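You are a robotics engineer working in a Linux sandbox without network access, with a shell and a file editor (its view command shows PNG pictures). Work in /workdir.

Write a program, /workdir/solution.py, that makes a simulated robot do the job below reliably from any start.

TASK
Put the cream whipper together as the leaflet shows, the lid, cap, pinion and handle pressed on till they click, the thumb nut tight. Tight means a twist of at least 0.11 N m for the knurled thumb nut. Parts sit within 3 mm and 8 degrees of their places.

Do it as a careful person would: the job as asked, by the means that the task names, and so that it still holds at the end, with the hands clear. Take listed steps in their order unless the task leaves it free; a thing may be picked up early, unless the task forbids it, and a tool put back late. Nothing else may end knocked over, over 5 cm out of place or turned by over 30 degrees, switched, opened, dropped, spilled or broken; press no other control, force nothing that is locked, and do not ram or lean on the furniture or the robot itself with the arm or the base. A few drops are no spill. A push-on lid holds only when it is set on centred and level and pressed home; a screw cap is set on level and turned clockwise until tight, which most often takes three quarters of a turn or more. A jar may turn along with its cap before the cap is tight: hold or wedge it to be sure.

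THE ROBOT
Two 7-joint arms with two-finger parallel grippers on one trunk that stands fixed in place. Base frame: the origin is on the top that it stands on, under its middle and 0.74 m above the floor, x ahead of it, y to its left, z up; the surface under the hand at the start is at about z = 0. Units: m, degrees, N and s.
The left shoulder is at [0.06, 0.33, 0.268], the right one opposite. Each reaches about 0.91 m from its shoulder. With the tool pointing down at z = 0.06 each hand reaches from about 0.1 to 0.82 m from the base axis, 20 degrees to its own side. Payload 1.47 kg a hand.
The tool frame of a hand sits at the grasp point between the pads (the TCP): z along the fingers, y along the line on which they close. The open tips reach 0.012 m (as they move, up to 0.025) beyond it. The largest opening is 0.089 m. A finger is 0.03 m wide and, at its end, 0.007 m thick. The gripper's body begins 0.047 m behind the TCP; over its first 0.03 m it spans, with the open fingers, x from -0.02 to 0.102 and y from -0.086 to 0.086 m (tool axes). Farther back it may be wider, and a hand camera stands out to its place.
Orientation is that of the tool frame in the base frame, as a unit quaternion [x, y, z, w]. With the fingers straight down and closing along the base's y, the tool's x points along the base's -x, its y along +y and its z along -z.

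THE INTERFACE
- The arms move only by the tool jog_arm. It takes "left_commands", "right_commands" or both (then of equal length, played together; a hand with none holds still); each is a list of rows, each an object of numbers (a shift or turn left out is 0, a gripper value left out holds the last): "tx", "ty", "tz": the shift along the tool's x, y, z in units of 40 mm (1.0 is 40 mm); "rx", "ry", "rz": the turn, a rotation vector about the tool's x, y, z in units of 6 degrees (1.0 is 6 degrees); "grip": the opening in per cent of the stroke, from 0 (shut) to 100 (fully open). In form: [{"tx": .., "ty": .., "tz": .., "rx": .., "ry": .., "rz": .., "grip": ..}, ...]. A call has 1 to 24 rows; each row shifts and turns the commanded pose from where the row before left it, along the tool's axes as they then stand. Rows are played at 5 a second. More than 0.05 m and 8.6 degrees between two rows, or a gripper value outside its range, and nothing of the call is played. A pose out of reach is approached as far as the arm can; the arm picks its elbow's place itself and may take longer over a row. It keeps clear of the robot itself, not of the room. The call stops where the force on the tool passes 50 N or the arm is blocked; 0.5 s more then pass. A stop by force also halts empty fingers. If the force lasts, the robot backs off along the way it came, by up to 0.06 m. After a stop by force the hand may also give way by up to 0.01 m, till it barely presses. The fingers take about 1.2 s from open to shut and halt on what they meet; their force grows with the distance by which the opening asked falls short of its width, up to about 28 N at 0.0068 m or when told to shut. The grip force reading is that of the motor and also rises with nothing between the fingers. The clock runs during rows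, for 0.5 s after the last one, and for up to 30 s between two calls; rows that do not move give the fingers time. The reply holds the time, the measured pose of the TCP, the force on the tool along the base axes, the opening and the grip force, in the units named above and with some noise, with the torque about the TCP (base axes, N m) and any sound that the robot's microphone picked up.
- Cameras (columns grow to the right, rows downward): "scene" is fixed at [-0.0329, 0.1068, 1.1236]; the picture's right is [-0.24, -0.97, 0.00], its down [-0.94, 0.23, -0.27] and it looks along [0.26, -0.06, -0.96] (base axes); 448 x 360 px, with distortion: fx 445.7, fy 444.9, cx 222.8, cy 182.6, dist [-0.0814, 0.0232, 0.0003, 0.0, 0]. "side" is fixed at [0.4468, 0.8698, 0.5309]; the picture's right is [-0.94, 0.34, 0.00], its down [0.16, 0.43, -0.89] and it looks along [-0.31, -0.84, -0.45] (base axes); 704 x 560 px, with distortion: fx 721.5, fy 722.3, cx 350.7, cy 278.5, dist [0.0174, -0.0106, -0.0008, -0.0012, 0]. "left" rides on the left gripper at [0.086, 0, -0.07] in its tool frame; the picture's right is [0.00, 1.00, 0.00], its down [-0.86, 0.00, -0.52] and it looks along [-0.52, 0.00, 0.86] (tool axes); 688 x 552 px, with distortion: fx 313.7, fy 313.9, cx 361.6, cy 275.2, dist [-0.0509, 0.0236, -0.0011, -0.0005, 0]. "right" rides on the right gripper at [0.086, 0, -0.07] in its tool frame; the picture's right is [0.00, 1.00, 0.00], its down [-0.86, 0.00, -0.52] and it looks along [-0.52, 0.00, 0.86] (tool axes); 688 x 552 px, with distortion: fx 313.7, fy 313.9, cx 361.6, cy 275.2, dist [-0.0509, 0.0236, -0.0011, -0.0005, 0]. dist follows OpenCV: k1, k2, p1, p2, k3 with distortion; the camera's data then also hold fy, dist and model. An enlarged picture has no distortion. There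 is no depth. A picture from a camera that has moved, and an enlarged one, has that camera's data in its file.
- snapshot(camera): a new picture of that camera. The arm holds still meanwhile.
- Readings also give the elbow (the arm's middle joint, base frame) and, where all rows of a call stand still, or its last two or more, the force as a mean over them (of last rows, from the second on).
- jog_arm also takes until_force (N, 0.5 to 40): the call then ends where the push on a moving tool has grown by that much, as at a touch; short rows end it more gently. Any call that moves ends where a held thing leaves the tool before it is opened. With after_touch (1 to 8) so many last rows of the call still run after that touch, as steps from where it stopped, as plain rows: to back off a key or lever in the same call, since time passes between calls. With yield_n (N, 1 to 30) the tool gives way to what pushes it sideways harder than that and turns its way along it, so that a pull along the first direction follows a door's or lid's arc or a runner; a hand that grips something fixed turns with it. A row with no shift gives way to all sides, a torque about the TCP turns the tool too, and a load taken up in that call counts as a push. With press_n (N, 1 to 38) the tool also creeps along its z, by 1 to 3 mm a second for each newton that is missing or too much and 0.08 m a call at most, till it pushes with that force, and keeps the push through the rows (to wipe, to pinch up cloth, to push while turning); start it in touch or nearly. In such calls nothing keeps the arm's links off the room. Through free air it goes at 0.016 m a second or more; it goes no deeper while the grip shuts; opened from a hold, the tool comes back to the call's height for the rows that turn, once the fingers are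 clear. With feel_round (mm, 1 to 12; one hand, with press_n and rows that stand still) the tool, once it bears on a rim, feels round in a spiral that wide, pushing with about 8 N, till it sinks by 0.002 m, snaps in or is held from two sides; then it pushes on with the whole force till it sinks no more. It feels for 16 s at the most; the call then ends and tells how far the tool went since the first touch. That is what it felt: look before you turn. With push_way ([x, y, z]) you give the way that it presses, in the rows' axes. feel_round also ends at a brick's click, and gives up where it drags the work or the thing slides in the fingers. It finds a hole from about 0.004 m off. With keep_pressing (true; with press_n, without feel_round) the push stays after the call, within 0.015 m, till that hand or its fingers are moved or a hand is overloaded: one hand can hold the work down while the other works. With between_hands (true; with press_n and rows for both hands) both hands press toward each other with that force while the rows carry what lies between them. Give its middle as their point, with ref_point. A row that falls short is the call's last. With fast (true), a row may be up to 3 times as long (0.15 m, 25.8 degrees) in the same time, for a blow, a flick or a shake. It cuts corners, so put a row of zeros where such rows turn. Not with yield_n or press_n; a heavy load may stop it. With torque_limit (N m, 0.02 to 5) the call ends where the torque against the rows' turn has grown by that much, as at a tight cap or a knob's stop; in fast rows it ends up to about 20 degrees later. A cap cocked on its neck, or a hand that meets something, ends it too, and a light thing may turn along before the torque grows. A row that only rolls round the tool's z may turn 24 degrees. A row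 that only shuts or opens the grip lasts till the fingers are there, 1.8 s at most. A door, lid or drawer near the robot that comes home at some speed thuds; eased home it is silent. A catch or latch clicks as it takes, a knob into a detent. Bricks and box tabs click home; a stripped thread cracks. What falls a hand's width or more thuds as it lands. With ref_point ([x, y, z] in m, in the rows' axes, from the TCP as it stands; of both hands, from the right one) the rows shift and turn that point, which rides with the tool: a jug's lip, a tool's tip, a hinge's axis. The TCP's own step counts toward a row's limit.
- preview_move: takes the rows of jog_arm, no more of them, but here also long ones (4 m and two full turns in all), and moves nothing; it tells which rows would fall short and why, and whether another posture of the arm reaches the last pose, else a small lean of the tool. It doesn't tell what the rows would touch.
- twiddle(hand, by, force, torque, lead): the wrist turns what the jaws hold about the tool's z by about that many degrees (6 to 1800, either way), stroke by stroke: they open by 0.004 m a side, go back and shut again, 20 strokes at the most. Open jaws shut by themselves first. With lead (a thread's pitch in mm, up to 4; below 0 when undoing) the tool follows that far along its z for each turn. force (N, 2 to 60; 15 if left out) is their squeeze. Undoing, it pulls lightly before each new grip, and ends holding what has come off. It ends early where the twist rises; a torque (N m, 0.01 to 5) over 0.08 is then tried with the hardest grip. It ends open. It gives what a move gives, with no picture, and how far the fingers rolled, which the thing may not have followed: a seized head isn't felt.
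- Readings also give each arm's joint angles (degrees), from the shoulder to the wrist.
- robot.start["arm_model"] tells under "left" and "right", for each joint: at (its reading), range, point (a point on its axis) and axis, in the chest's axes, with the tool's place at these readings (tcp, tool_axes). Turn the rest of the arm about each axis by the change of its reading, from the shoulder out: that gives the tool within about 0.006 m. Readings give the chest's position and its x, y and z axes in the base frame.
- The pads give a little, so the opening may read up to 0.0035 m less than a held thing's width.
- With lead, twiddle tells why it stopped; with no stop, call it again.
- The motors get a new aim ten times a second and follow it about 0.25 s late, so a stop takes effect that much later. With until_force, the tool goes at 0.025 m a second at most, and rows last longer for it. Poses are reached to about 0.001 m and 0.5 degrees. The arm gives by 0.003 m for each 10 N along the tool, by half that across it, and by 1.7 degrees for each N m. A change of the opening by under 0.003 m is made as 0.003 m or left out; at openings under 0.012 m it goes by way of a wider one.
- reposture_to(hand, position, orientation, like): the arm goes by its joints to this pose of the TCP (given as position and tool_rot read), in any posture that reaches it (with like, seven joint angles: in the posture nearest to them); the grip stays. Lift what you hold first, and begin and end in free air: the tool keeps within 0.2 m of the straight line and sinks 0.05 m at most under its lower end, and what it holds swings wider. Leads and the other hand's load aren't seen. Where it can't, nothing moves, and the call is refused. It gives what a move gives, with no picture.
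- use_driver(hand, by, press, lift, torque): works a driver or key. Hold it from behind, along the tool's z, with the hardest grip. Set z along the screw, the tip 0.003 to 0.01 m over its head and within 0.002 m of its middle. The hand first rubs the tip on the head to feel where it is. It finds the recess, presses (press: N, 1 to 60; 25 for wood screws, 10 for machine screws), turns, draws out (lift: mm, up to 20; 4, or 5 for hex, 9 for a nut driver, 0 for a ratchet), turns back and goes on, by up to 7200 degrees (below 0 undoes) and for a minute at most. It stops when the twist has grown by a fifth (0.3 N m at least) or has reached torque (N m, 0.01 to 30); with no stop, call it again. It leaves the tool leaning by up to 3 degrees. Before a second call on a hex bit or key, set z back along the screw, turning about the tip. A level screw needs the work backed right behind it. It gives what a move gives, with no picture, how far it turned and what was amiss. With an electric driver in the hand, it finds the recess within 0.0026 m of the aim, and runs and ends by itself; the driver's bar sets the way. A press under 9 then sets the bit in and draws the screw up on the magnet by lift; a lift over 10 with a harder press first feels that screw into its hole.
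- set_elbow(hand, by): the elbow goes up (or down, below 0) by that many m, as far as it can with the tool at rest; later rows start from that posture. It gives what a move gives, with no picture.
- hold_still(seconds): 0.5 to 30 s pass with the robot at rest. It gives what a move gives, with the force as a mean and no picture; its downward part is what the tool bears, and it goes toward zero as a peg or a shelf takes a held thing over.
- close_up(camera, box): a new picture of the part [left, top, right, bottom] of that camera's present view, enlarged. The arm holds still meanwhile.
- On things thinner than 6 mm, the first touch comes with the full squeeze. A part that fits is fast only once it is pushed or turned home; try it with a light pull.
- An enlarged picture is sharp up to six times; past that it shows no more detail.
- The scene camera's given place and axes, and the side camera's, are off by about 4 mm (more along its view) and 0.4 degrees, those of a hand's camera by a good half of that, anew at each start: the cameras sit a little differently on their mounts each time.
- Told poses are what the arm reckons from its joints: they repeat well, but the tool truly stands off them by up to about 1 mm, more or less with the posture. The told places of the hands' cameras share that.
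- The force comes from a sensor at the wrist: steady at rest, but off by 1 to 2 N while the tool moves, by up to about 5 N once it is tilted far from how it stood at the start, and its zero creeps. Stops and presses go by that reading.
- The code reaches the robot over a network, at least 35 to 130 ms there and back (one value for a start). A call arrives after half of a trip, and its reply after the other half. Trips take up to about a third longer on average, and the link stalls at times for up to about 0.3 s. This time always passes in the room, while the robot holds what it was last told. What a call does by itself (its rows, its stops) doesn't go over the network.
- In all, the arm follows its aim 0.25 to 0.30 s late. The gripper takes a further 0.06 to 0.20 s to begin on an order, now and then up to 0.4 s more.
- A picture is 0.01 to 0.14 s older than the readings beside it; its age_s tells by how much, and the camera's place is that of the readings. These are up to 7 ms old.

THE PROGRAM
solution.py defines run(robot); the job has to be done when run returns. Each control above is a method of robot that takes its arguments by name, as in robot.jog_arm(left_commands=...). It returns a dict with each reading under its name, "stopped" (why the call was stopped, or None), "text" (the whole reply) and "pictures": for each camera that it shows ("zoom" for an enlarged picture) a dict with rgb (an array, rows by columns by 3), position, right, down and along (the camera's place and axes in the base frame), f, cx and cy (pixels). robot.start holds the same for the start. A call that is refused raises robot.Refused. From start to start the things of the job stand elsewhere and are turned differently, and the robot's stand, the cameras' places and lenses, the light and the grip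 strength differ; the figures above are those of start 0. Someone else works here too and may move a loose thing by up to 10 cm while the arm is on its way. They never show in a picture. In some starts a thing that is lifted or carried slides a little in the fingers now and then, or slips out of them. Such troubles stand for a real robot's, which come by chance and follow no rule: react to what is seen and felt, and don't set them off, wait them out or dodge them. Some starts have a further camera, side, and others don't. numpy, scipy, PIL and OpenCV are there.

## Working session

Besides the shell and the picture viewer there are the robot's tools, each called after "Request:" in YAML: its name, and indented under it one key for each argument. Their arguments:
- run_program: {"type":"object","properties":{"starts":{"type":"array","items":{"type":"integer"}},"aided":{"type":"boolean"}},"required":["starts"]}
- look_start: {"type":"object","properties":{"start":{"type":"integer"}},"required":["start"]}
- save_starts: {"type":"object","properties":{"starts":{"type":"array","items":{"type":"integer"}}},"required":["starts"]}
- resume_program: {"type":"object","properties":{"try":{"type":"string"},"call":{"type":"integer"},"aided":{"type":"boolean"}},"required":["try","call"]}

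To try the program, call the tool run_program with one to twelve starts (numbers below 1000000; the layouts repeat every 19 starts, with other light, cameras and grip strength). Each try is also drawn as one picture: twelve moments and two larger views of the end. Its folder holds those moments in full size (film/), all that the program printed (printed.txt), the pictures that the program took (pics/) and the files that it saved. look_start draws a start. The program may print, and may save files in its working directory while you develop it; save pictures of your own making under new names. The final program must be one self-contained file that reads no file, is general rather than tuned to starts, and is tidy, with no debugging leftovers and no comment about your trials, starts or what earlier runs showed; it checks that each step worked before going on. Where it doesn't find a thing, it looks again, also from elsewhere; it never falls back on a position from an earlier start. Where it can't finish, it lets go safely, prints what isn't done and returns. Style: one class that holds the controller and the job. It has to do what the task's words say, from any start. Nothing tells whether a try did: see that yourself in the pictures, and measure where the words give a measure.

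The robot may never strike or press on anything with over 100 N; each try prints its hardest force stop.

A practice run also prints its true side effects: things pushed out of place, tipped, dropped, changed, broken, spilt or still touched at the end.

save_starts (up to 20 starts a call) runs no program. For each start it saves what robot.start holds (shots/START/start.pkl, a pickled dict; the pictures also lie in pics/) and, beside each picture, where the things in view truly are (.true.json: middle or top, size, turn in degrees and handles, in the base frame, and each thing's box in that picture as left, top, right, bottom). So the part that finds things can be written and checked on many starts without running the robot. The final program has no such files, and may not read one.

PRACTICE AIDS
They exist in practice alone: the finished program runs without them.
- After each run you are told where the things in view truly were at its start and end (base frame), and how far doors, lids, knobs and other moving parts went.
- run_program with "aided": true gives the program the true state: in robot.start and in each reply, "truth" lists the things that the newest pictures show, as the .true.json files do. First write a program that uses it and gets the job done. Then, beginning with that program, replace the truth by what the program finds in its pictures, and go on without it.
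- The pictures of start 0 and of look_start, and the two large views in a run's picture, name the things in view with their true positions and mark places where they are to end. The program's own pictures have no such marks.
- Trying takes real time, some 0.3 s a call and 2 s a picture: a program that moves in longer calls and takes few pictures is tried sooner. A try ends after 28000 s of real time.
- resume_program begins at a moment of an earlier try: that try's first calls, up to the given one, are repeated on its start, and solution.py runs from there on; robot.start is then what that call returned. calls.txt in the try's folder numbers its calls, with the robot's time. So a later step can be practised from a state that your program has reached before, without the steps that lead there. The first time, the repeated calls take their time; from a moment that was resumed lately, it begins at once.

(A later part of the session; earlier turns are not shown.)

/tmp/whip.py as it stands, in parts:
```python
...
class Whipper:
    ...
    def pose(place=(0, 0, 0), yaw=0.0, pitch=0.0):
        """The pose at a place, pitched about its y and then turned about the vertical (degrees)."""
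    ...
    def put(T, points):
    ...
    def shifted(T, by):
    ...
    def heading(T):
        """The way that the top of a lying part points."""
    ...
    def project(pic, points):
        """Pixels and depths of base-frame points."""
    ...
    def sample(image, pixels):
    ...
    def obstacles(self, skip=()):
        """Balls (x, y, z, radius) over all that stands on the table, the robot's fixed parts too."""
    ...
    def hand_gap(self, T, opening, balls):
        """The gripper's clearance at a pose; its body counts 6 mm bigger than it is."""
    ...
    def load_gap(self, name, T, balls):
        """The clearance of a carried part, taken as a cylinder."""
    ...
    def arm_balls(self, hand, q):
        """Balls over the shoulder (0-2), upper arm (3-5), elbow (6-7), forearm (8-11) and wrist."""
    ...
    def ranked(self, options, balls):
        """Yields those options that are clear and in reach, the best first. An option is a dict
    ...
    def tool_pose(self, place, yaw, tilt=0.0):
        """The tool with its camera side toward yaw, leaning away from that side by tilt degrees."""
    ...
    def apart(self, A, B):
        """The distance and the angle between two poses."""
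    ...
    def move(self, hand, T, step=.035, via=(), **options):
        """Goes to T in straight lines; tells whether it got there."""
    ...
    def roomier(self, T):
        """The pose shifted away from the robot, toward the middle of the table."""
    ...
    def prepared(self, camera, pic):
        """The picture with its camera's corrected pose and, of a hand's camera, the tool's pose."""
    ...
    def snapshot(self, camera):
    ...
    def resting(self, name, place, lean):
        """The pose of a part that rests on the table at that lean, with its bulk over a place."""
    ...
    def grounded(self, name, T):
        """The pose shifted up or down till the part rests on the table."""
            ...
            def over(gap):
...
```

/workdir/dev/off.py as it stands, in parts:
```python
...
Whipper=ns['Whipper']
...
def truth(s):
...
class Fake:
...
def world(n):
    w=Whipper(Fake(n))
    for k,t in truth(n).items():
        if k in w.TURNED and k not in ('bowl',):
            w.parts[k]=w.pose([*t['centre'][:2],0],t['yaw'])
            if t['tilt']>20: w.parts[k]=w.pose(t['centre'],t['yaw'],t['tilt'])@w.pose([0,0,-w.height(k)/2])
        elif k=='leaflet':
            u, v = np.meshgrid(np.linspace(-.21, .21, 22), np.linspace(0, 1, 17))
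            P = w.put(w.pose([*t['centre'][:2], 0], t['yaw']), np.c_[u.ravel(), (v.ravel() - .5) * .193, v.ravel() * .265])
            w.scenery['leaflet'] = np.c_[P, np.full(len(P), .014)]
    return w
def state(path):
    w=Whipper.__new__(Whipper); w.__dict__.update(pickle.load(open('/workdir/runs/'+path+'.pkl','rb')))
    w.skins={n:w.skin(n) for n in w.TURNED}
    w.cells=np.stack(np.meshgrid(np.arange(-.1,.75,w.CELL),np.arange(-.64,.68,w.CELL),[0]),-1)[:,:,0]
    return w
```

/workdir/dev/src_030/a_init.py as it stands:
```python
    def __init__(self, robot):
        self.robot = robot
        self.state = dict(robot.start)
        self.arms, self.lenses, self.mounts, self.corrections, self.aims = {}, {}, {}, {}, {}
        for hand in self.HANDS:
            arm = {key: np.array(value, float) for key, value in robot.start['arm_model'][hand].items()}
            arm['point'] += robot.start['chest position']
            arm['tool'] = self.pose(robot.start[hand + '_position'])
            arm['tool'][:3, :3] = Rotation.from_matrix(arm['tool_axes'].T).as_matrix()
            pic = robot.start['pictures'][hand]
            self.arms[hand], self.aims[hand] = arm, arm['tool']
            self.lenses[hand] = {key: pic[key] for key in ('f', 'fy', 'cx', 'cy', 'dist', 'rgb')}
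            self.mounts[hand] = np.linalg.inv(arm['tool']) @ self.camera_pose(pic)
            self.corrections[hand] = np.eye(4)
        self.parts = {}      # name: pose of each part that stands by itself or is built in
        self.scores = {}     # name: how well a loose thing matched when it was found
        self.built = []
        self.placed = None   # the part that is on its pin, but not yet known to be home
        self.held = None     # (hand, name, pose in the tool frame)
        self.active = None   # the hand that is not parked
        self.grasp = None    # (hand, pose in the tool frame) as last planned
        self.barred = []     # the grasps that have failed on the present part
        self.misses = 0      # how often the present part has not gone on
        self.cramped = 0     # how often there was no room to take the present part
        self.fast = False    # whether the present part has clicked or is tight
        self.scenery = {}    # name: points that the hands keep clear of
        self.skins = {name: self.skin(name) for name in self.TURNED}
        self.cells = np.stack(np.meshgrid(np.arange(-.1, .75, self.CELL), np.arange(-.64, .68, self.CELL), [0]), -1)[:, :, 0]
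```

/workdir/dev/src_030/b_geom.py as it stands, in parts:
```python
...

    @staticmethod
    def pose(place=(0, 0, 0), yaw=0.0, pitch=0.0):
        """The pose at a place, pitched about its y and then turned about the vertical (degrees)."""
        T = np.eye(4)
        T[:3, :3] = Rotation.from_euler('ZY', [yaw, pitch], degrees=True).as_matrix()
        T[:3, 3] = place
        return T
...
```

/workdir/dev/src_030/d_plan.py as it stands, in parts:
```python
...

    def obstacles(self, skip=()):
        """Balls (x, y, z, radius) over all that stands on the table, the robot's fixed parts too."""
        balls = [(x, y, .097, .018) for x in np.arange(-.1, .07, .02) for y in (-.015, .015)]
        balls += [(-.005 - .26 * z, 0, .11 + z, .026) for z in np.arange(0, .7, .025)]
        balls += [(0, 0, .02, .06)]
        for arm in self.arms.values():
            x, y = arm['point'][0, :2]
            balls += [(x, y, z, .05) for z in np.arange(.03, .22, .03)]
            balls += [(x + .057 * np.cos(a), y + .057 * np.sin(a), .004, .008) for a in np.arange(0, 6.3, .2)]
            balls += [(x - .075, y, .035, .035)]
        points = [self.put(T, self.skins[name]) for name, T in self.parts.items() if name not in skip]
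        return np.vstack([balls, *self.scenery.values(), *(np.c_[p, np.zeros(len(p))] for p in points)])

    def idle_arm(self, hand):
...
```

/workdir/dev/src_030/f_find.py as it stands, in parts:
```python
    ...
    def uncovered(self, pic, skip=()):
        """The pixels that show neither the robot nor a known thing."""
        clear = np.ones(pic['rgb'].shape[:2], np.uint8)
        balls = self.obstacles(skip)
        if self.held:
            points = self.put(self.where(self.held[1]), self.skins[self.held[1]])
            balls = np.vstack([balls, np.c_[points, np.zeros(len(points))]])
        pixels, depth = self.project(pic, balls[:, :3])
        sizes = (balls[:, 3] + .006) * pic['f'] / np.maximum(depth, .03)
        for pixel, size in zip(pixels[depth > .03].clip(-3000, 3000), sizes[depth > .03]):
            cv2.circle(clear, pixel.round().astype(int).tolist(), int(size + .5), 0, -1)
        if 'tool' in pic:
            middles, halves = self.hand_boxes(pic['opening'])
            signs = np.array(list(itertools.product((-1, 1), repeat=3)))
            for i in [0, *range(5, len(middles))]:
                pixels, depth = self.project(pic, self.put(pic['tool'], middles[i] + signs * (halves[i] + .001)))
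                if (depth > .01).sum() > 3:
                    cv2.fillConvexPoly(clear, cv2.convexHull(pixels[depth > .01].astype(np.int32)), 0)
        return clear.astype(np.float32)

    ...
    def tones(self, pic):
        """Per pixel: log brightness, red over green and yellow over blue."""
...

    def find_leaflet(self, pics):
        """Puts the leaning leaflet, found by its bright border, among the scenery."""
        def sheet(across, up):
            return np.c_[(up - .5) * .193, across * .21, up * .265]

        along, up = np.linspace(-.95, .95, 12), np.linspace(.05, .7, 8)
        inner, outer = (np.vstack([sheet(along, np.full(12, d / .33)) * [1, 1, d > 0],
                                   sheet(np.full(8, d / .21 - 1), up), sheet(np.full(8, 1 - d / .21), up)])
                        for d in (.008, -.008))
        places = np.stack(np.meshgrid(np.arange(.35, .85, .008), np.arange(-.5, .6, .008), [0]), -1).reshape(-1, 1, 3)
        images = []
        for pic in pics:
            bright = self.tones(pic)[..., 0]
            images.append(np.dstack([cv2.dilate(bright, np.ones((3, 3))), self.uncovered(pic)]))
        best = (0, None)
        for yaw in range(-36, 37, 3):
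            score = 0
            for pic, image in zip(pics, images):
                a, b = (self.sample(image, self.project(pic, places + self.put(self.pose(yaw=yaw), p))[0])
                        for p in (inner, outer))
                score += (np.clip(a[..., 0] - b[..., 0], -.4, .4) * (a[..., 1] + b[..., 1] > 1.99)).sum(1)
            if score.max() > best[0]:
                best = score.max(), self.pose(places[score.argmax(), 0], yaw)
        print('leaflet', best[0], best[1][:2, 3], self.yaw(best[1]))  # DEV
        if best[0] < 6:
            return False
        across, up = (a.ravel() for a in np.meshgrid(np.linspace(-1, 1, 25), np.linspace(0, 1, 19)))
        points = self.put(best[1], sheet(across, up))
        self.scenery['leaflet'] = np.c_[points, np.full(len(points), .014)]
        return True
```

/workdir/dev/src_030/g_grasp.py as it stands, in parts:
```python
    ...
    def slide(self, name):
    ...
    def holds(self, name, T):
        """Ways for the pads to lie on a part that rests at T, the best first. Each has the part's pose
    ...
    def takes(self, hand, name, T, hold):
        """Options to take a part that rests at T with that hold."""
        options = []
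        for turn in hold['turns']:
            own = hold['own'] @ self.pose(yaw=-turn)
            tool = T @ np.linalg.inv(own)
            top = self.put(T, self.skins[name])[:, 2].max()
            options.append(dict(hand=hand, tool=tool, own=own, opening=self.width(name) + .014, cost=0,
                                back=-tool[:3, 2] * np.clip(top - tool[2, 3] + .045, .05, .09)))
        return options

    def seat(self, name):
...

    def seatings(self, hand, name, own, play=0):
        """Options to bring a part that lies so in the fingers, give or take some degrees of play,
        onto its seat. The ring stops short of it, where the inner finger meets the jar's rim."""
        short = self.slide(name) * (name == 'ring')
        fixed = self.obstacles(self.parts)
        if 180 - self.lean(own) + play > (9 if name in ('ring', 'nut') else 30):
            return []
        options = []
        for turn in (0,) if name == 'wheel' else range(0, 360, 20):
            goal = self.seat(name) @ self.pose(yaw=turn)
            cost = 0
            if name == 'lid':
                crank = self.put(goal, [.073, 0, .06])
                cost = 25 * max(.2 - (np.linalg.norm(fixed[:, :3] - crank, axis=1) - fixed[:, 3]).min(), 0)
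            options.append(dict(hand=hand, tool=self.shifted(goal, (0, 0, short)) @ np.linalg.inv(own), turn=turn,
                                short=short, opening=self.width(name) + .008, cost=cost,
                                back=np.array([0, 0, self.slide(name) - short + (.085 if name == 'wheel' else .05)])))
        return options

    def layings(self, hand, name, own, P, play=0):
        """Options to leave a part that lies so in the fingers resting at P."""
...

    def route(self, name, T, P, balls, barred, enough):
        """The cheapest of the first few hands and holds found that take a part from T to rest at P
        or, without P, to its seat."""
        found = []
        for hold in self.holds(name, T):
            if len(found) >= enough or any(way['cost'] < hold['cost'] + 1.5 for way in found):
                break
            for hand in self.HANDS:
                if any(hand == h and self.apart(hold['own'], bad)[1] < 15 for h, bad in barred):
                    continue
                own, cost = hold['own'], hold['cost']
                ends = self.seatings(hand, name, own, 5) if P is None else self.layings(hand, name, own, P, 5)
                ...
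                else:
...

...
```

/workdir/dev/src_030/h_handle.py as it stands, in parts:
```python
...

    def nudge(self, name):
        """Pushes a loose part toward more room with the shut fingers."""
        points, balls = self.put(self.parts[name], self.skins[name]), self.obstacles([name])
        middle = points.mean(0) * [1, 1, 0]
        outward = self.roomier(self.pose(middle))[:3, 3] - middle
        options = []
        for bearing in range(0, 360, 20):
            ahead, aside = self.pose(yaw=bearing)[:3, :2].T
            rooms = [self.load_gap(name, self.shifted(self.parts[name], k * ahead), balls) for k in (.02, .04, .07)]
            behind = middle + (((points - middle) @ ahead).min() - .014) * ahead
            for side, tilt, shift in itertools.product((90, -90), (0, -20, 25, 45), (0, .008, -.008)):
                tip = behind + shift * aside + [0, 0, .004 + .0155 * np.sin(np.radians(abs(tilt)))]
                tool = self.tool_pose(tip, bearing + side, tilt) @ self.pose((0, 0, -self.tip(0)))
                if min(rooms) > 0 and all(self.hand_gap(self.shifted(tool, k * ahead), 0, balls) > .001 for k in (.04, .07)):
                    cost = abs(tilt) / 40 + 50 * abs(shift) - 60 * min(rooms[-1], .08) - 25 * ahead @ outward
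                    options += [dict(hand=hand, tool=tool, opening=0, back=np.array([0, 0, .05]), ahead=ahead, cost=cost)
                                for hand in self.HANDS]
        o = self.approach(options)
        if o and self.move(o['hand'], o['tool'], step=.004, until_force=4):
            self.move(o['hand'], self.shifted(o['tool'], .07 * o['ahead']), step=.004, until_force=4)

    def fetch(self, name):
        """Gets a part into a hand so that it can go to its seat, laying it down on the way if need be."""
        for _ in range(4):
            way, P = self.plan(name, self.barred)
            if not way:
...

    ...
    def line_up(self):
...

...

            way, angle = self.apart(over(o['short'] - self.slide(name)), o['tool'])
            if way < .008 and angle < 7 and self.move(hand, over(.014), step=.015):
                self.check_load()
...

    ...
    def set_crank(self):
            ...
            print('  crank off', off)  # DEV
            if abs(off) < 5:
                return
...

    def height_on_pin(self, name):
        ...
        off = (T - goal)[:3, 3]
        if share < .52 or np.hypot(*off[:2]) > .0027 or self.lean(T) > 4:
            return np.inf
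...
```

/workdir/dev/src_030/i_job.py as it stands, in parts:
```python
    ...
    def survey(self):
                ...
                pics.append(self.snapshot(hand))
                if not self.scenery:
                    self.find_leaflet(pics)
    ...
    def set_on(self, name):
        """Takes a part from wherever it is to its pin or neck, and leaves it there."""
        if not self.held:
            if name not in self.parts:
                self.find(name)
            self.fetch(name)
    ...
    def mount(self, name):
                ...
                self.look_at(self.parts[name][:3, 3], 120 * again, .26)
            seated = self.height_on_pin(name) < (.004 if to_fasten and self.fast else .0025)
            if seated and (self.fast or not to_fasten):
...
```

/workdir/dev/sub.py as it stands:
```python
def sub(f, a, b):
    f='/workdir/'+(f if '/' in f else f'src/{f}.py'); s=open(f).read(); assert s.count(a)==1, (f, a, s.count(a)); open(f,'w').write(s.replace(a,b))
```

```bash
cd /workdir && . dev/env; grep -B3 -A2 "TRUTH leaflet" runs/0[23]*/log.txt | cut -c1-200; python3 - <<'E'
from sub import sub
s=open('src/g_grasp.py').read()
a=s.index("    def route(self")
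s=s[:a]+'''    def least_cost(self, options, balls):
        return next(self.ranked(options, balls), {'cost': np.inf})['cost']

    def route(self, name, T, P, balls, barred, enough=3):
        """The cheapest of the first few hands and holds found that take a part from T to rest at P
        or, without P, to its seat."""
        found = []
        for hold in self.holds(name, T):
            if len(found) >= enough or any(way['cost'] < hold['cost'] + 1.5 for way in found):
                break
            for hand in self.HANDS:
                if any(hand == h and self.apart(hold['own'], bad)[1] < 15 for h, bad in barred):
                    continue
                own, cost = hold['own'], hold['cost']
                ends = self.seatings(hand, name, own, 5) if P is None else self.layings(hand, name, own, P, 5)
                for options in sorted([ends, self.takes(hand, name, T, hold)], key=len):
                    cost += self.least_cost(options, balls)
                    if np.isinf(cost):
                        break
                else:
                    found.append(dict(hand=hand, hold=hold, cost=cost))
        return min(found, key=lambda way: way['cost'], default=None)

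    def room(self, places, balls):
        """How far places on the table are from anything that stands on it or hangs low over it."""
        balls = balls[balls[:, 2] < .2]
        balls = np.vstack([balls[balls[:, 3] > 0], balls[balls[:, 3] == 0][::5]])
        return (np.linalg.norm(places[:, None, :2] - balls[:, :2], axis=-1) - balls[:, 3]).min(1)

    def free_places(self, balls):
        """A few places in the middle of the table with the most room round them."""
        places = self.cells[::10, ::10].reshape(-1, 3)
        places = places[(np.abs(places[:, 0] - .32) < .15) & (np.abs(places[:, 1]) < .42)]
        score, found = np.minimum(self.room(places, balls), .16) - .12 * np.abs(places[:, 1]), []
        for _ in range(4):
            found.append(places[score.argmax()])
            score[np.linalg.norm(places - found[-1], axis=1) < .1] = -1
        return found

    def can_take(self, name, T, balls):
        return any(np.isfinite(self.least_cost(self.takes(hand, name, T, hold), balls))
                   for hold in self.holds(name, T) for hand in self.HANDS)

    def plan(self, name, barred):
        """How to take a part, and where to lay it down first if it can't go straight to its seat."""
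        T, balls = self.grounded(name, self.parts[name]), self.obstacles([name])
        if not self.can_take(name, T, balls):
            return None, None
        direct = self.route(name, T, None, balls, barred)
        if direct:
            return direct, None
        lean, side = self.lean(T), max(self.RESTS.get(name, (0,)), key=lambda a: 30 < a < 150)
        for rest in [side] if lean > 150 else [0] if lean < 30 else [0, side]:
            for place in self.free_places(balls):
                for yaw in (180, 135, -135, 90, -90, 45, -45, 0) if rest else (0,):
                    P = self.pose(place, yaw) @ self.resting(name, (0, 0, 0), rest)
                    way = (self.route(name, P, self.pose(place) if rest else None, balls, barred, 1)
                           and self.route(name, T, P, balls, barred))
                    if way:
                        return way, P
        return self.plan(name, barred[1:]) if barred else (None, None)
'''
s=s.replace('''        options = []
        for turn in (0,) if name == 'wheel' else range(0, 360, 20):
            goal = self.seat(name) @ self.pose(yaw=turn)
            cost = 0
            if name == 'lid':
                crank = self.put(goal, [.073, 0, .06])
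                cost = 25 * max(.2 - (np.linalg.norm(fixed[:, :3] - crank, axis=1) - fixed[:, 3]).min(), 0)
''','''        options = []
        for turn in (0,) if name == 'wheel' else range(0, 360, 20):
            goal = self.seat(name) @ self.pose(yaw=turn)
            cost = self.crank_cost(goal) if name == 'lid' else 0
''').replace("        fixed = self.obstacles(self.parts)\n","")
s=s.replace('''    def seatings(self''','''    def crank_cost(self, lid):
        """How much the crank, with the lid at that pose, would be in the way of the later steps."""
        crank, fixed = self.put(lid, [.073, 0, .06]), self.obstacles(self.parts)
        gaps = [(np.linalg.norm(fixed[:, :3] - crank, axis=1) - fixed[:, 3]).min()]
        gaps += [np.linalg.norm(self.parts[name][:2, 3] - crank[:2]) + .04 for name in self.parts.keys() & {'nut', 'handle'}]
        return 25 * np.maximum(.2 - np.array(gaps), 0).sum()

    def seatings(self''')
s=s.replace("back=np.array([0, 0, self.slide(name) - short + (.085 if name == 'wheel' else .05)])","back=np.array([0, 0, self.slide(name) - short + hover])")
s=s.replace("        short = self.slide(name) * (name == 'ring')\n","        short, hover = self.slide(name) * (name == 'ring'), {'dasher': .1, 'wheel': .085}.get(name, .05)\n")
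open('src/g_grasp.py','w').write(s)
s=open('src/h_handle.py').read()
a=s.index("    def nudge(self"); b=s.index("    def fetch(")
s=s[:a]+'''    def nudge(self, name):
        """Pushes a loose part with the shut fingers toward a place where it can be taken."""
        T, balls = self.parts[name], self.obstacles([name])
        points = self.put(T, self.skins[name])
        middle = points.mean(0) * [1, 1, 0]
        outward = self.roomier(self.pose(middle))[:3, 3] - middle
        options = []
        for bearing in range(0, 360, 20):
            ahead, aside = self.pose(yaw=bearing)[:3, :2].T
            if any(self.load_gap(name, self.shifted(T, k * ahead), balls) < 0 for k in (.02, .04, .07)):
                continue
            gain = (40 * min(self.room((middle + .07 * ahead)[None], balls)[0], .12) + 15 * ahead @ outward
                    + 4 * self.can_take(name, self.shifted(T, .06 * ahead), balls))
            behind = middle + (((points - middle) @ ahead).min() - .014) * ahead
            for side, tilt, shift in itertools.product((90, -90), (0, -20, 25, 45), (0, .008, -.008)):
                tip = behind + shift * aside + [0, 0, .004 + .0155 * np.sin(np.radians(abs(tilt)))]
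                tool = self.tool_pose(tip, bearing + side, tilt) @ self.pose((0, 0, -self.tip(0)))
                if all(self.hand_gap(self.shifted(tool, k * ahead), 0, balls) > .001 for k in (.04, .07)):
                    options += [dict(hand=hand, tool=tool, opening=0, back=np.array([0, 0, .05]), ahead=ahead,
                                     cost=abs(tilt) / 40 + 50 * abs(shift) - gain) for hand in self.HANDS]
        o = self.approach(options)
        if o and self.move(o['hand'], o['tool'], step=.004, until_force=4):
            self.move(o['hand'], self.shifted(o['tool'], .07 * o['ahead']), step=.004, until_force=4)

'''+s[b:]
open('src/h_handle.py','w').write(s)
sub('h_handle',"if abs(off) < 5:","if abs(off) < 4:")
sub('h_handle',"or self.lean(T) > 4:","or self.lean(T) > (7 if self.fast else 4):")
sub('i_job',"(.004 if to_fasten and self.fast else .0025)","(.005 if self.fast else .0025)")
E
grep -n "fast" src/*.py | cut -c1-170
cat > /tmp/a.py <<'E'
from off import *
import time
for path,name in (('030_start60/state_handle','handle'),('029_start54/state_pinion','pinion')):
    w=state(path)
    def approach(options,balls=None):
        for o,_ in zip(w.ranked(options,w.obstacles()),range(3)):
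            print(name,o['hand'],o['ahead'],o['tool'][:3,3],'tilt',180-w.lean(o['tool']),'cost',o['cost'],o['joints'])
    w.approach=approach
    t0=time.time(); print(w.plan(name,[])[1],time.time()-t0); w.nudge(name); print(time.time()-t0, w.middle(name,w.parts[name]),w.heading(w.parts[name]),w.parts['jar'][:2,3])
E
python3 /tmp/a.py
```

```text
runs/030_start62/log.txt-k071_calibrate_ring s95 at [377.1  426.77   1.42] lean 0.1 yaw 90.0 ERR [1.1  2.77 0.67] tilt 0
runs/030_start62/log.txt-calibration left [0.93 0.22 1.84] [-0.04  0.18  0.09] [ 0.06 -0.1  -0.22  0.01  0.01  0.11  0.14 -0.01 -0.07 -0.14  0.04  0.06 -0.04 -0.02  0.09 -0.03  0.09  0.02]
runs/030_start62/log.txt-== dump dasher call 96 t 139.9 cpu 45
runs/030_start62/log.txt:   TRUTH leaflet [663.  41. 133.] -> [663.  83. 133.] tilt 0 call 101
runs/030_start62/log.txt-k072_measure_dasher s90 at [388.29 244.14  -0.07] lean 0.1 yaw 53.2 ERR [ 0.23  1.09 -0.57] tilt 0
runs/030_start62/log.txt-  gripped dasher off [-0.22 -0.58 -0.19] tilt 0 r t 163.3 F [0.0, 0.2, -0.2] M [-0.05, -0.02, 0.0] w 0.0179
src/a_init.py:26:        self.fast = False    # whether the present part has clicked or is tight
src/e_move.py:7:        self.fast |= any(sound in (reply.get('heard') or '') for sound in ('snap', 'click'))
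src/h_handle.py:182:            if not self.fast and self.tool(hand)[2, 3] > T[2, 3] - .004:
src/h_handle.py:205:        self.aims[hand], self.fast = self.tool(hand), 'twist' in (reply['stopped'] or '')
src/h_handle.py:254:        if share < .52 or np.hypot(*off[:2]) > .0027 or self.lean(T) > (7 if self.fast else 4):
src/i_job.py:112:        hand, self.fast = self.active, False
src/i_job.py:126:        to_fasten = name in (*self.CLICKS, 'nut')
src/i_job.py:128:            if to_fasten and not self.fast or again and not to_fasten:
src/i_job.py:132:            seated = self.height_on_pin(name) < (.005 if self.fast else .0025)
src/i_job.py:133:            if seated and (self.fast or not to_fasten):
src/i_job.py:139:        raise self.Setback(f'the {name} is not fast') if seated else self.Setback(f'the {name} is not in its place', name)
None 0.37844204902648926
handle right [-0.17  0.98  0.  ] [0.23 0.2  0.03] tilt 45.0 cost -2.4118747861907583 [  57.33   43.69    0.92   58.49   33.01  108.19 -130.  ]
handle right [-0.17  0.98  0.  ] [0.22 0.2  0.03] tilt 45.0 cost -2.3413594734280925 [  57.98   41.99    0.78   61.32   33.19  106.95 -130.18]
handle right [-0.5   0.87  0.  ] [0.22 0.21 0.03] tilt 20.00000000000003 cost -2.0271387363153894 [67.89 32.66 -0.2  69.38 12.21 93.94 36.82]
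8.402665615081787 [0.2  0.24 0.01] -60.12026156635908 [0.2  0.07]
None 0.4319496154785156
pinion left [ 0.77 -0.64  0.  ] [0.18 0.19 0.03] tilt 45.0 cost -5.341029188115543 [   2.94  -48.51   -3.45  160.11   31.34   98.46 -132.5 ]
pinion right [0.17 0.98 0.  ] [0.2  0.12 0.03] tilt 45.0 cost -5.3233632517633875 [  54.89   13.61   -1.52  105.06   39.64   86.58 -128.31]
pinion left [ 0.77 -0.64  0.  ] [0.17 0.19 0.03] tilt 45.0 cost -5.299628871025307 [   5.22  -50.11   -4.02  161.06   31.88   97.85 -130.47]
10.268117666244507 [0.18 0.15 0.01] -83.78811111361904 [0.13 0.04]
```

```bash
cd /workdir && . dev/env; python3 - <<'E'
from sub import sub
sub('h_handle','''            behind = middle + (((points - middle) @ ahead).min() - .014) * ahead
            for side, tilt, shift in itertools.product((90, -90), (0, -20, 25, 45), (0, .008, -.008)):
                tip = behind + shift * aside + [0, 0, .004 + .0155 * np.sin(np.radians(abs(tilt)))]
''','''            stances = [*itertools.product((90, -90), (0, -20, 25, 45), [.014]), (0, 0, .022), (180, 0, .022),
                       (0, -20, .028), (180, 25, .03)]
            for (side, tilt, gap), shift in itertools.product(stances, (0, .008, -.008)):
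                tip = (middle + (((points - middle) @ ahead).min() - gap) * ahead + shift * aside
                       + [0, 0, .004 + .0155 * np.sin(np.radians(abs(tilt)))])
''')
sub('i_job',"self.placed, self.barred, self.misses, self.cramped = None, [], 0, 0","self.placed, self.fast, self.barred, self.misses, self.cramped = None, False, [], 0, 0")
E
python3 /tmp/a.py; ls runs/030_start62/film | head -20; python3 dev/mont.py /tmp/o.png 2 1 0 $(ls runs/030_start62/film/* | sed -n '1p;12p')
```

```text
None 0.2545897960662842
handle left [0.94 0.34 0.  ] [0.17 0.22 0.03] tilt 25.0 cost -7.951938234597872 [  23.1   -53.42   -3.15  155.91   13.88   96.38 -139.12]
handle left [0.94 0.34 0.  ] [0.17 0.23 0.03] tilt 25.0 cost -7.8281573258387365 [   9.53  -54.73    5.49  155.84   17.66  100.15 -148.31]
handle left [1. 0. 0.] [0.16 0.24 0.03] tilt 24.99999999999997 cost -7.270285244200632 [  50.35  -56.35  -19.72  155.08    0.09   98.8  -138.12]
6.66975474357605 [0.2  0.24 0.01] -60.12026156635908 [0.2  0.07]
None 0.31691908836364746
pinion right [ 0.94 -0.34  0.  ] [0.15 0.17 0.03] tilt 20.00000000000003 cost -7.332099814668945 [ 75.15   5.84  -3.9  110.4   22.59  65.1   81.43]
pinion left [ 0.94 -0.34  0.  ] [0.15 0.17 0.03] tilt 25.0 cost -7.21611484675868 [  56.54  -40.76   -9.63  149.      6.1    93.13 -150.42]
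pinion left [ 0.94 -0.34  0.  ] [0.15 0.17 0.03] tilt 20.00000000000003 cost -7.197512554804074 [ 47.58 -45.04  -0.73 151.12   8.47  91.83  26.08]
8.208879232406616 [0.18 0.15 0.01] -83.78811111361904 [0.13 0.04]
00_0s.png
01_41s.png
02_77s.png
03_113s.png
04_161s.png
05_226s.png
06_316s.png
07_448s.png
08_625s.png
09_732s.png
10_909s.png
11_1018s.png
```

View /tmp/o.png

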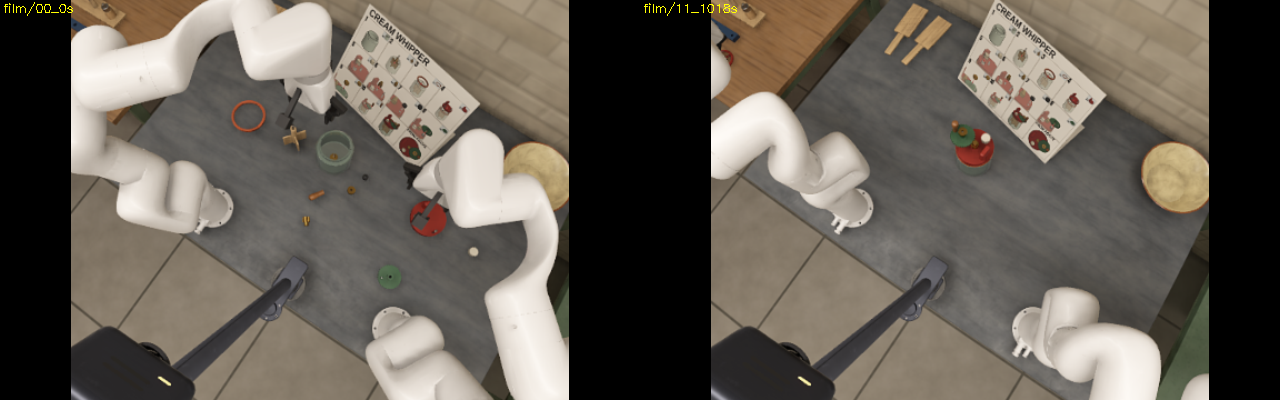

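```bash
cd /workdir && . dev/env; python3 - <<'E'
from sub import sub
s=open('src/f_find.py').read()
a=s.index("    def find_leaflet(")
s=s[:a]+'''    def find_leaflet(self, pics):
        """Finds the leaning leaflet by its bright border. A place known before stands unless another
        matches clearly better."""
        along, up = np.linspace(-.95, .95, 12), np.linspace(.05, .7, 8)
        inner, outer = (np.vstack([self.sheet(along, np.full(12, d / .33)) * [1, 1, d > 0],
                                   self.sheet(np.full(8, d / .21 - 1), up), self.sheet(np.full(8, 1 - d / .21), up)])
                        for d in (.008, -.008))
        images = [np.dstack([cv2.dilate(self.tones(pic)[..., 0], np.ones((3, 3))), self.uncovered(pic, ['leaflet'])])
                  for pic in pics]

        def match(places, yaw):
            score = 0
            for pic, image in zip(pics, images):
                a, b = (self.sample(image, self.project(pic, places[:, None] + self.put(self.pose(yaw=yaw), p))[0])
                        for p in (inner, outer))
                score += (np.clip(a[..., 0] - b[..., 0], -.4, .4) * (a[..., 1] + b[..., 1] > 1.99)).sum(1)
            return score

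        known = 0 if self.leaflet is None else match(self.leaflet[None, :3, 3], self.yaw(self.leaflet))[0]
        places = np.stack(np.meshgrid(np.arange(.35, .85, .008), np.arange(-.5, .6, .008), [0]), -1).reshape(-1, 3)
        best = max(known + 3, 6)
        for yaw in range(-36, 37, 3) if known < 6 else ():
            score = match(places, yaw)
            if score.max() > best:
                best, self.leaflet = score.max(), self.pose(places[score.argmax()], yaw)
        print('leaflet', round(known, 1), round(best, 1), self.leaflet is None or (self.leaflet[:2, 3] * 1000, round(self.yaw(self.leaflet))))  # DEV
'''
s=s.replace('''        balls = self.obstacles(skip)
        if self.held:
''','''        balls = self.obstacles(skip)
        for hand in () if 'tool' in pic else self.HANDS:
            centres, radii, T = self.arm_balls(hand, np.array([self.state[hand + '_joint angles']]))
            gripper = self.put(T[0], [(0, 0, -.15), (0, 0, -.08), (.08, 0, -.08), (0, 0, -.02)])
            balls = np.vstack([balls, np.c_[centres[0], radii + .015], np.c_[gripper, [.07, .085, .04, .06]]])
        if self.held:
''')
open('src/f_find.py','w').write(s)
sub('d_plan','''        points = [self.put(T, self.skins[name]) for name, T in self.parts.items() if name not in skip]
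        return np.vstack([balls, *self.scenery.values(), *(np.c_[p, np.zeros(len(p))] for p in points)])
''','''        if self.leaflet is not None and 'leaflet' not in skip:
            across, up = (a.ravel() for a in np.meshgrid(np.linspace(-1, 1, 25), np.linspace(0, 1, 19)))
            balls += [(*point, .014) for point in self.put(self.leaflet, self.sheet(across, up))]
        points = [self.put(T, self.skins[name]) for name, T in self.parts.items() if name not in skip]
        return np.vstack([balls, *(np.c_[p, np.zeros(len(p))] for p in points)])
''')
sub('d_plan','''    def obstacles(self''','''    @staticmethod
    def sheet(across, up):
        """Points of the leaflet in its own frame, from -1 to 1 across it and from 0 to 1 up it."""
        return np.c_[(up - .5) * .193, across * .21, up * .265]

    def obstacles(self''')
sub('a_init',"        self.scenery = {}    # name: points that the hands keep clear of\n","        self.leaflet = None  # its pose\n")
sub('i_job',"if not self.scenery:","if self.leaflet is None:")
sub('i_job','''        if not self.held:
            if name not in self.parts:''','''        if not self.held:
            self.find_leaflet([self.snapshot('scene')])
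            if name not in self.parts:''')
sub('h_handle',"self.move(hand, over(.014), step=.015):","self.move(hand, over(.014), step=.005, until_force=6):")
sub('dev/off.py',"""            u, v = np.meshgrid(np.linspace(-.21, .21, 22), np.linspace(0, 1, 17))
            P = w.put(w.pose([*t['centre'][:2], 0], t['yaw']), np.c_[u.ravel(), (v.ravel() - .5) * .193, v.ravel() * .265])
            w.scenery['leaflet'] = np.c_[P, np.full(len(P), .014)]
""","            w.leaflet=w.pose([*t['centre'][:2],0],t['yaw']+90)\n")
sub('dev/off.py',"w=Whipper.__new__(Whipper); w.__dict__","w=Whipper.__new__(Whipper); w.leaflet=None; w.__dict__")
E
cat dev/t_leaf.py; cat > dev/t_leaf.py <<'E'
from off import *
for n in range(19):
    w=Whipper(Fake(n)); t=truth(n)['leaflet']
    pics=[w.prepared(c,p) for c,p in w.robot.start['pictures'].items()]
    print(n,np.array(t['centre'][:2])*1000,t['yaw']+90,end=' '); w.find_leaflet(pics)
    print('     ',end=''); w.find_leaflet([w.prepared('scene',w.robot.start['pictures']['scene'])])
E
python3 dev/t_leaf.py | paste - - | sed -E 's/ +/ /g; s/array//g'
```

```text
from off import *
import time,io,contextlib
from multiprocessing import Pool
def one(n):
    w=Whipper(Fake(n)); t=truth(n)['leaflet']; out=f'{n} true {t["centre"][:2]} {t["yaw"]} '
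    for cams in (('scene','left','right'),):
        pics=[w.prepared(c,p) for c,p in w.robot.start['pictures'].items() if c in cams]
        s=io.StringIO(); t0=time.time(); w.scenery={}
        with contextlib.redirect_stdout(s): w.find_leaflet(pics)
        out+=' | '+s.getvalue().strip()+f' {time.time()-t0:.1f}s'
    b=truth(n).get('bowl'); 
    return out+f' bowl {b["centre"] if b else None}'
cv2.setNumThreads(1)
print('\n'.join(Pool(2).map(one,range(19))))
0 [563. -20.] 3.0 leaflet 0 26.3 (([558., -20.]), 3)	 leaflet 3.2 6.2 (([558., -20.]), 3)
1 [608. 83.] -3.0 leaflet 0 30.6 (([606., 84.]), -3)	 leaflet 8.0 11.0 (([606., 84.]), -3)
2 [512. 164.] -1.0 leaflet 0 21.3 (([510., 164.]), 0)	 leaflet 2.0 7.5 (([502., 188.]), 0)
3 [663. -37.] 6.0 leaflet 0 28.1 (([662., -44.]), 6)	 leaflet 4.4 7.4 (([662., -44.]), 6)
4 [631. 180.] -7.0 leaflet 0 17.0 (([630., 188.]), -6)	 leaflet 1.0 6 (([630., 188.]), -6)
5 [663. 41.] -15.0 leaflet 0 26.7 (([662., 36.]), -15)	 leaflet 5.3 8.3 (([662., 36.]), -15)
6 [580. -43.] 6.0 leaflet 0 25.9 (([574., -44.]), 6)	 leaflet 7.9 10.9 (([574., -44.]), 6)
7 [673. 252.] -10.0 leaflet 0 24.9 (([670., 252.]), -9)	 leaflet 4.1 7.1 (([670., 252.]), -9)
8 [660. 184.] -3.0 leaflet 0 28.4 (([654., 180.]), -3)	 leaflet 4.8 7.8 (([654., 180.]), -3)
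9 [647. -45.] 4.0 leaflet 0 21.7 (([646., -52.]), 3)	 leaflet 4.8 7.8 (([646., -52.]), 3)
10 [671. -34.] -2.0 leaflet 0 24.7 (([670., -28.]), -3)	 leaflet 4.8 7.8 (([670., -28.]), -3)
11 [ 625. -114.] 0.0 leaflet 0 28.1 (([ 622., -116.]), 0)	 leaflet 6.8 9.8 (([ 622., -116.]), 0)
12 [599. -71.] -3.0 leaflet 0 28.2 (([598., -68.]), -3)	 leaflet 6.0 9.0 (([598., -68.]), -3)
13 [668. -79.] 17.0 leaflet 0 25.1 (([670., -84.]), 15)	 leaflet 5.2 8.2 (([670., -84.]), 15)
14 [686. -14.] -2.0 leaflet 0 22.4 (([678., -12.]), 0)	 leaflet 8.2 11.2 (([678., -12.]), 0)
15 [621. -18.] 3.0 leaflet 0 26.1 (([614., -20.]), 3)	 leaflet 1.6 6 (([614., -20.]), 3)
16 [687. 98.] 8.0 leaflet 0 26.2 (([686., 100.]), 9)	 leaflet 6.4 9.4 (([686., 100.]), 9)
17 [584. -9.] 0.0 leaflet 0 22.8 (([582., -4.]), 0)	 leaflet 2.9 6 (([582., -4.]), 0)
18 [642. 224.] -1.0 leaflet 0 21.0 (([638., 220.]), 0)	 leaflet 5.6 8.6 (([638., 220.]), 0)
```

```bash
cd /workdir && ls && ls dev src && wc -l src/*.py && cat dev/mk.sh dev/full.py
```

```text
__pycache__
dev
pics
runs
shots
solution.py
src
start0
tab.py
v
dev:
ba.py
base.py
ctx.sh
e1.py
e10.py
e11.py
e12.py
e13.py
e14.py
e2.py
e3.py
e4.py
e5.py
e6.py
e7.py
e8.py
e9.py
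env
full.py
g_handle_old.py
lg.sh
mk.sh
mont.py
off.py
ov.py
refit.py
slips.py
sm.sh
src_025
src_030
sub.py
t.py
t2.py
t_crank.py
t_ident.py
t_leaf.py
t_load.py
t_nudge.py
t_plan.py
t_rest.py
t_ring.py
t_whip.py
tail.py
vis.py

src:
a_head.py
a_init.py
b_geom.py
c_fit.py
d_plan.py
e_move.py
f_find.py
f_look.py
g_grasp.py
h_handle.py
i_job.py
  117 src/a_head.py
   29 src/a_init.py
  121 src/b_geom.py
  166 src/c_fit.py
  198 src/d_plan.py
  215 src/e_move.py
  178 src/f_find.py
  169 src/f_look.py
  163 src/g_grasp.py
  260 src/h_handle.py
  162 src/i_job.py
 1778 total
#!/bin/bash
# mk.sh experiment.py : solution.py = class + dev tail + experiment
cd /workdir; cat src/*.py dev/tail.py $1 > solution.py; python3 -m py_compile solution.py
def run(robot):
    w = Dev(robot)
    w.assemble()
    w.dump('end')
```

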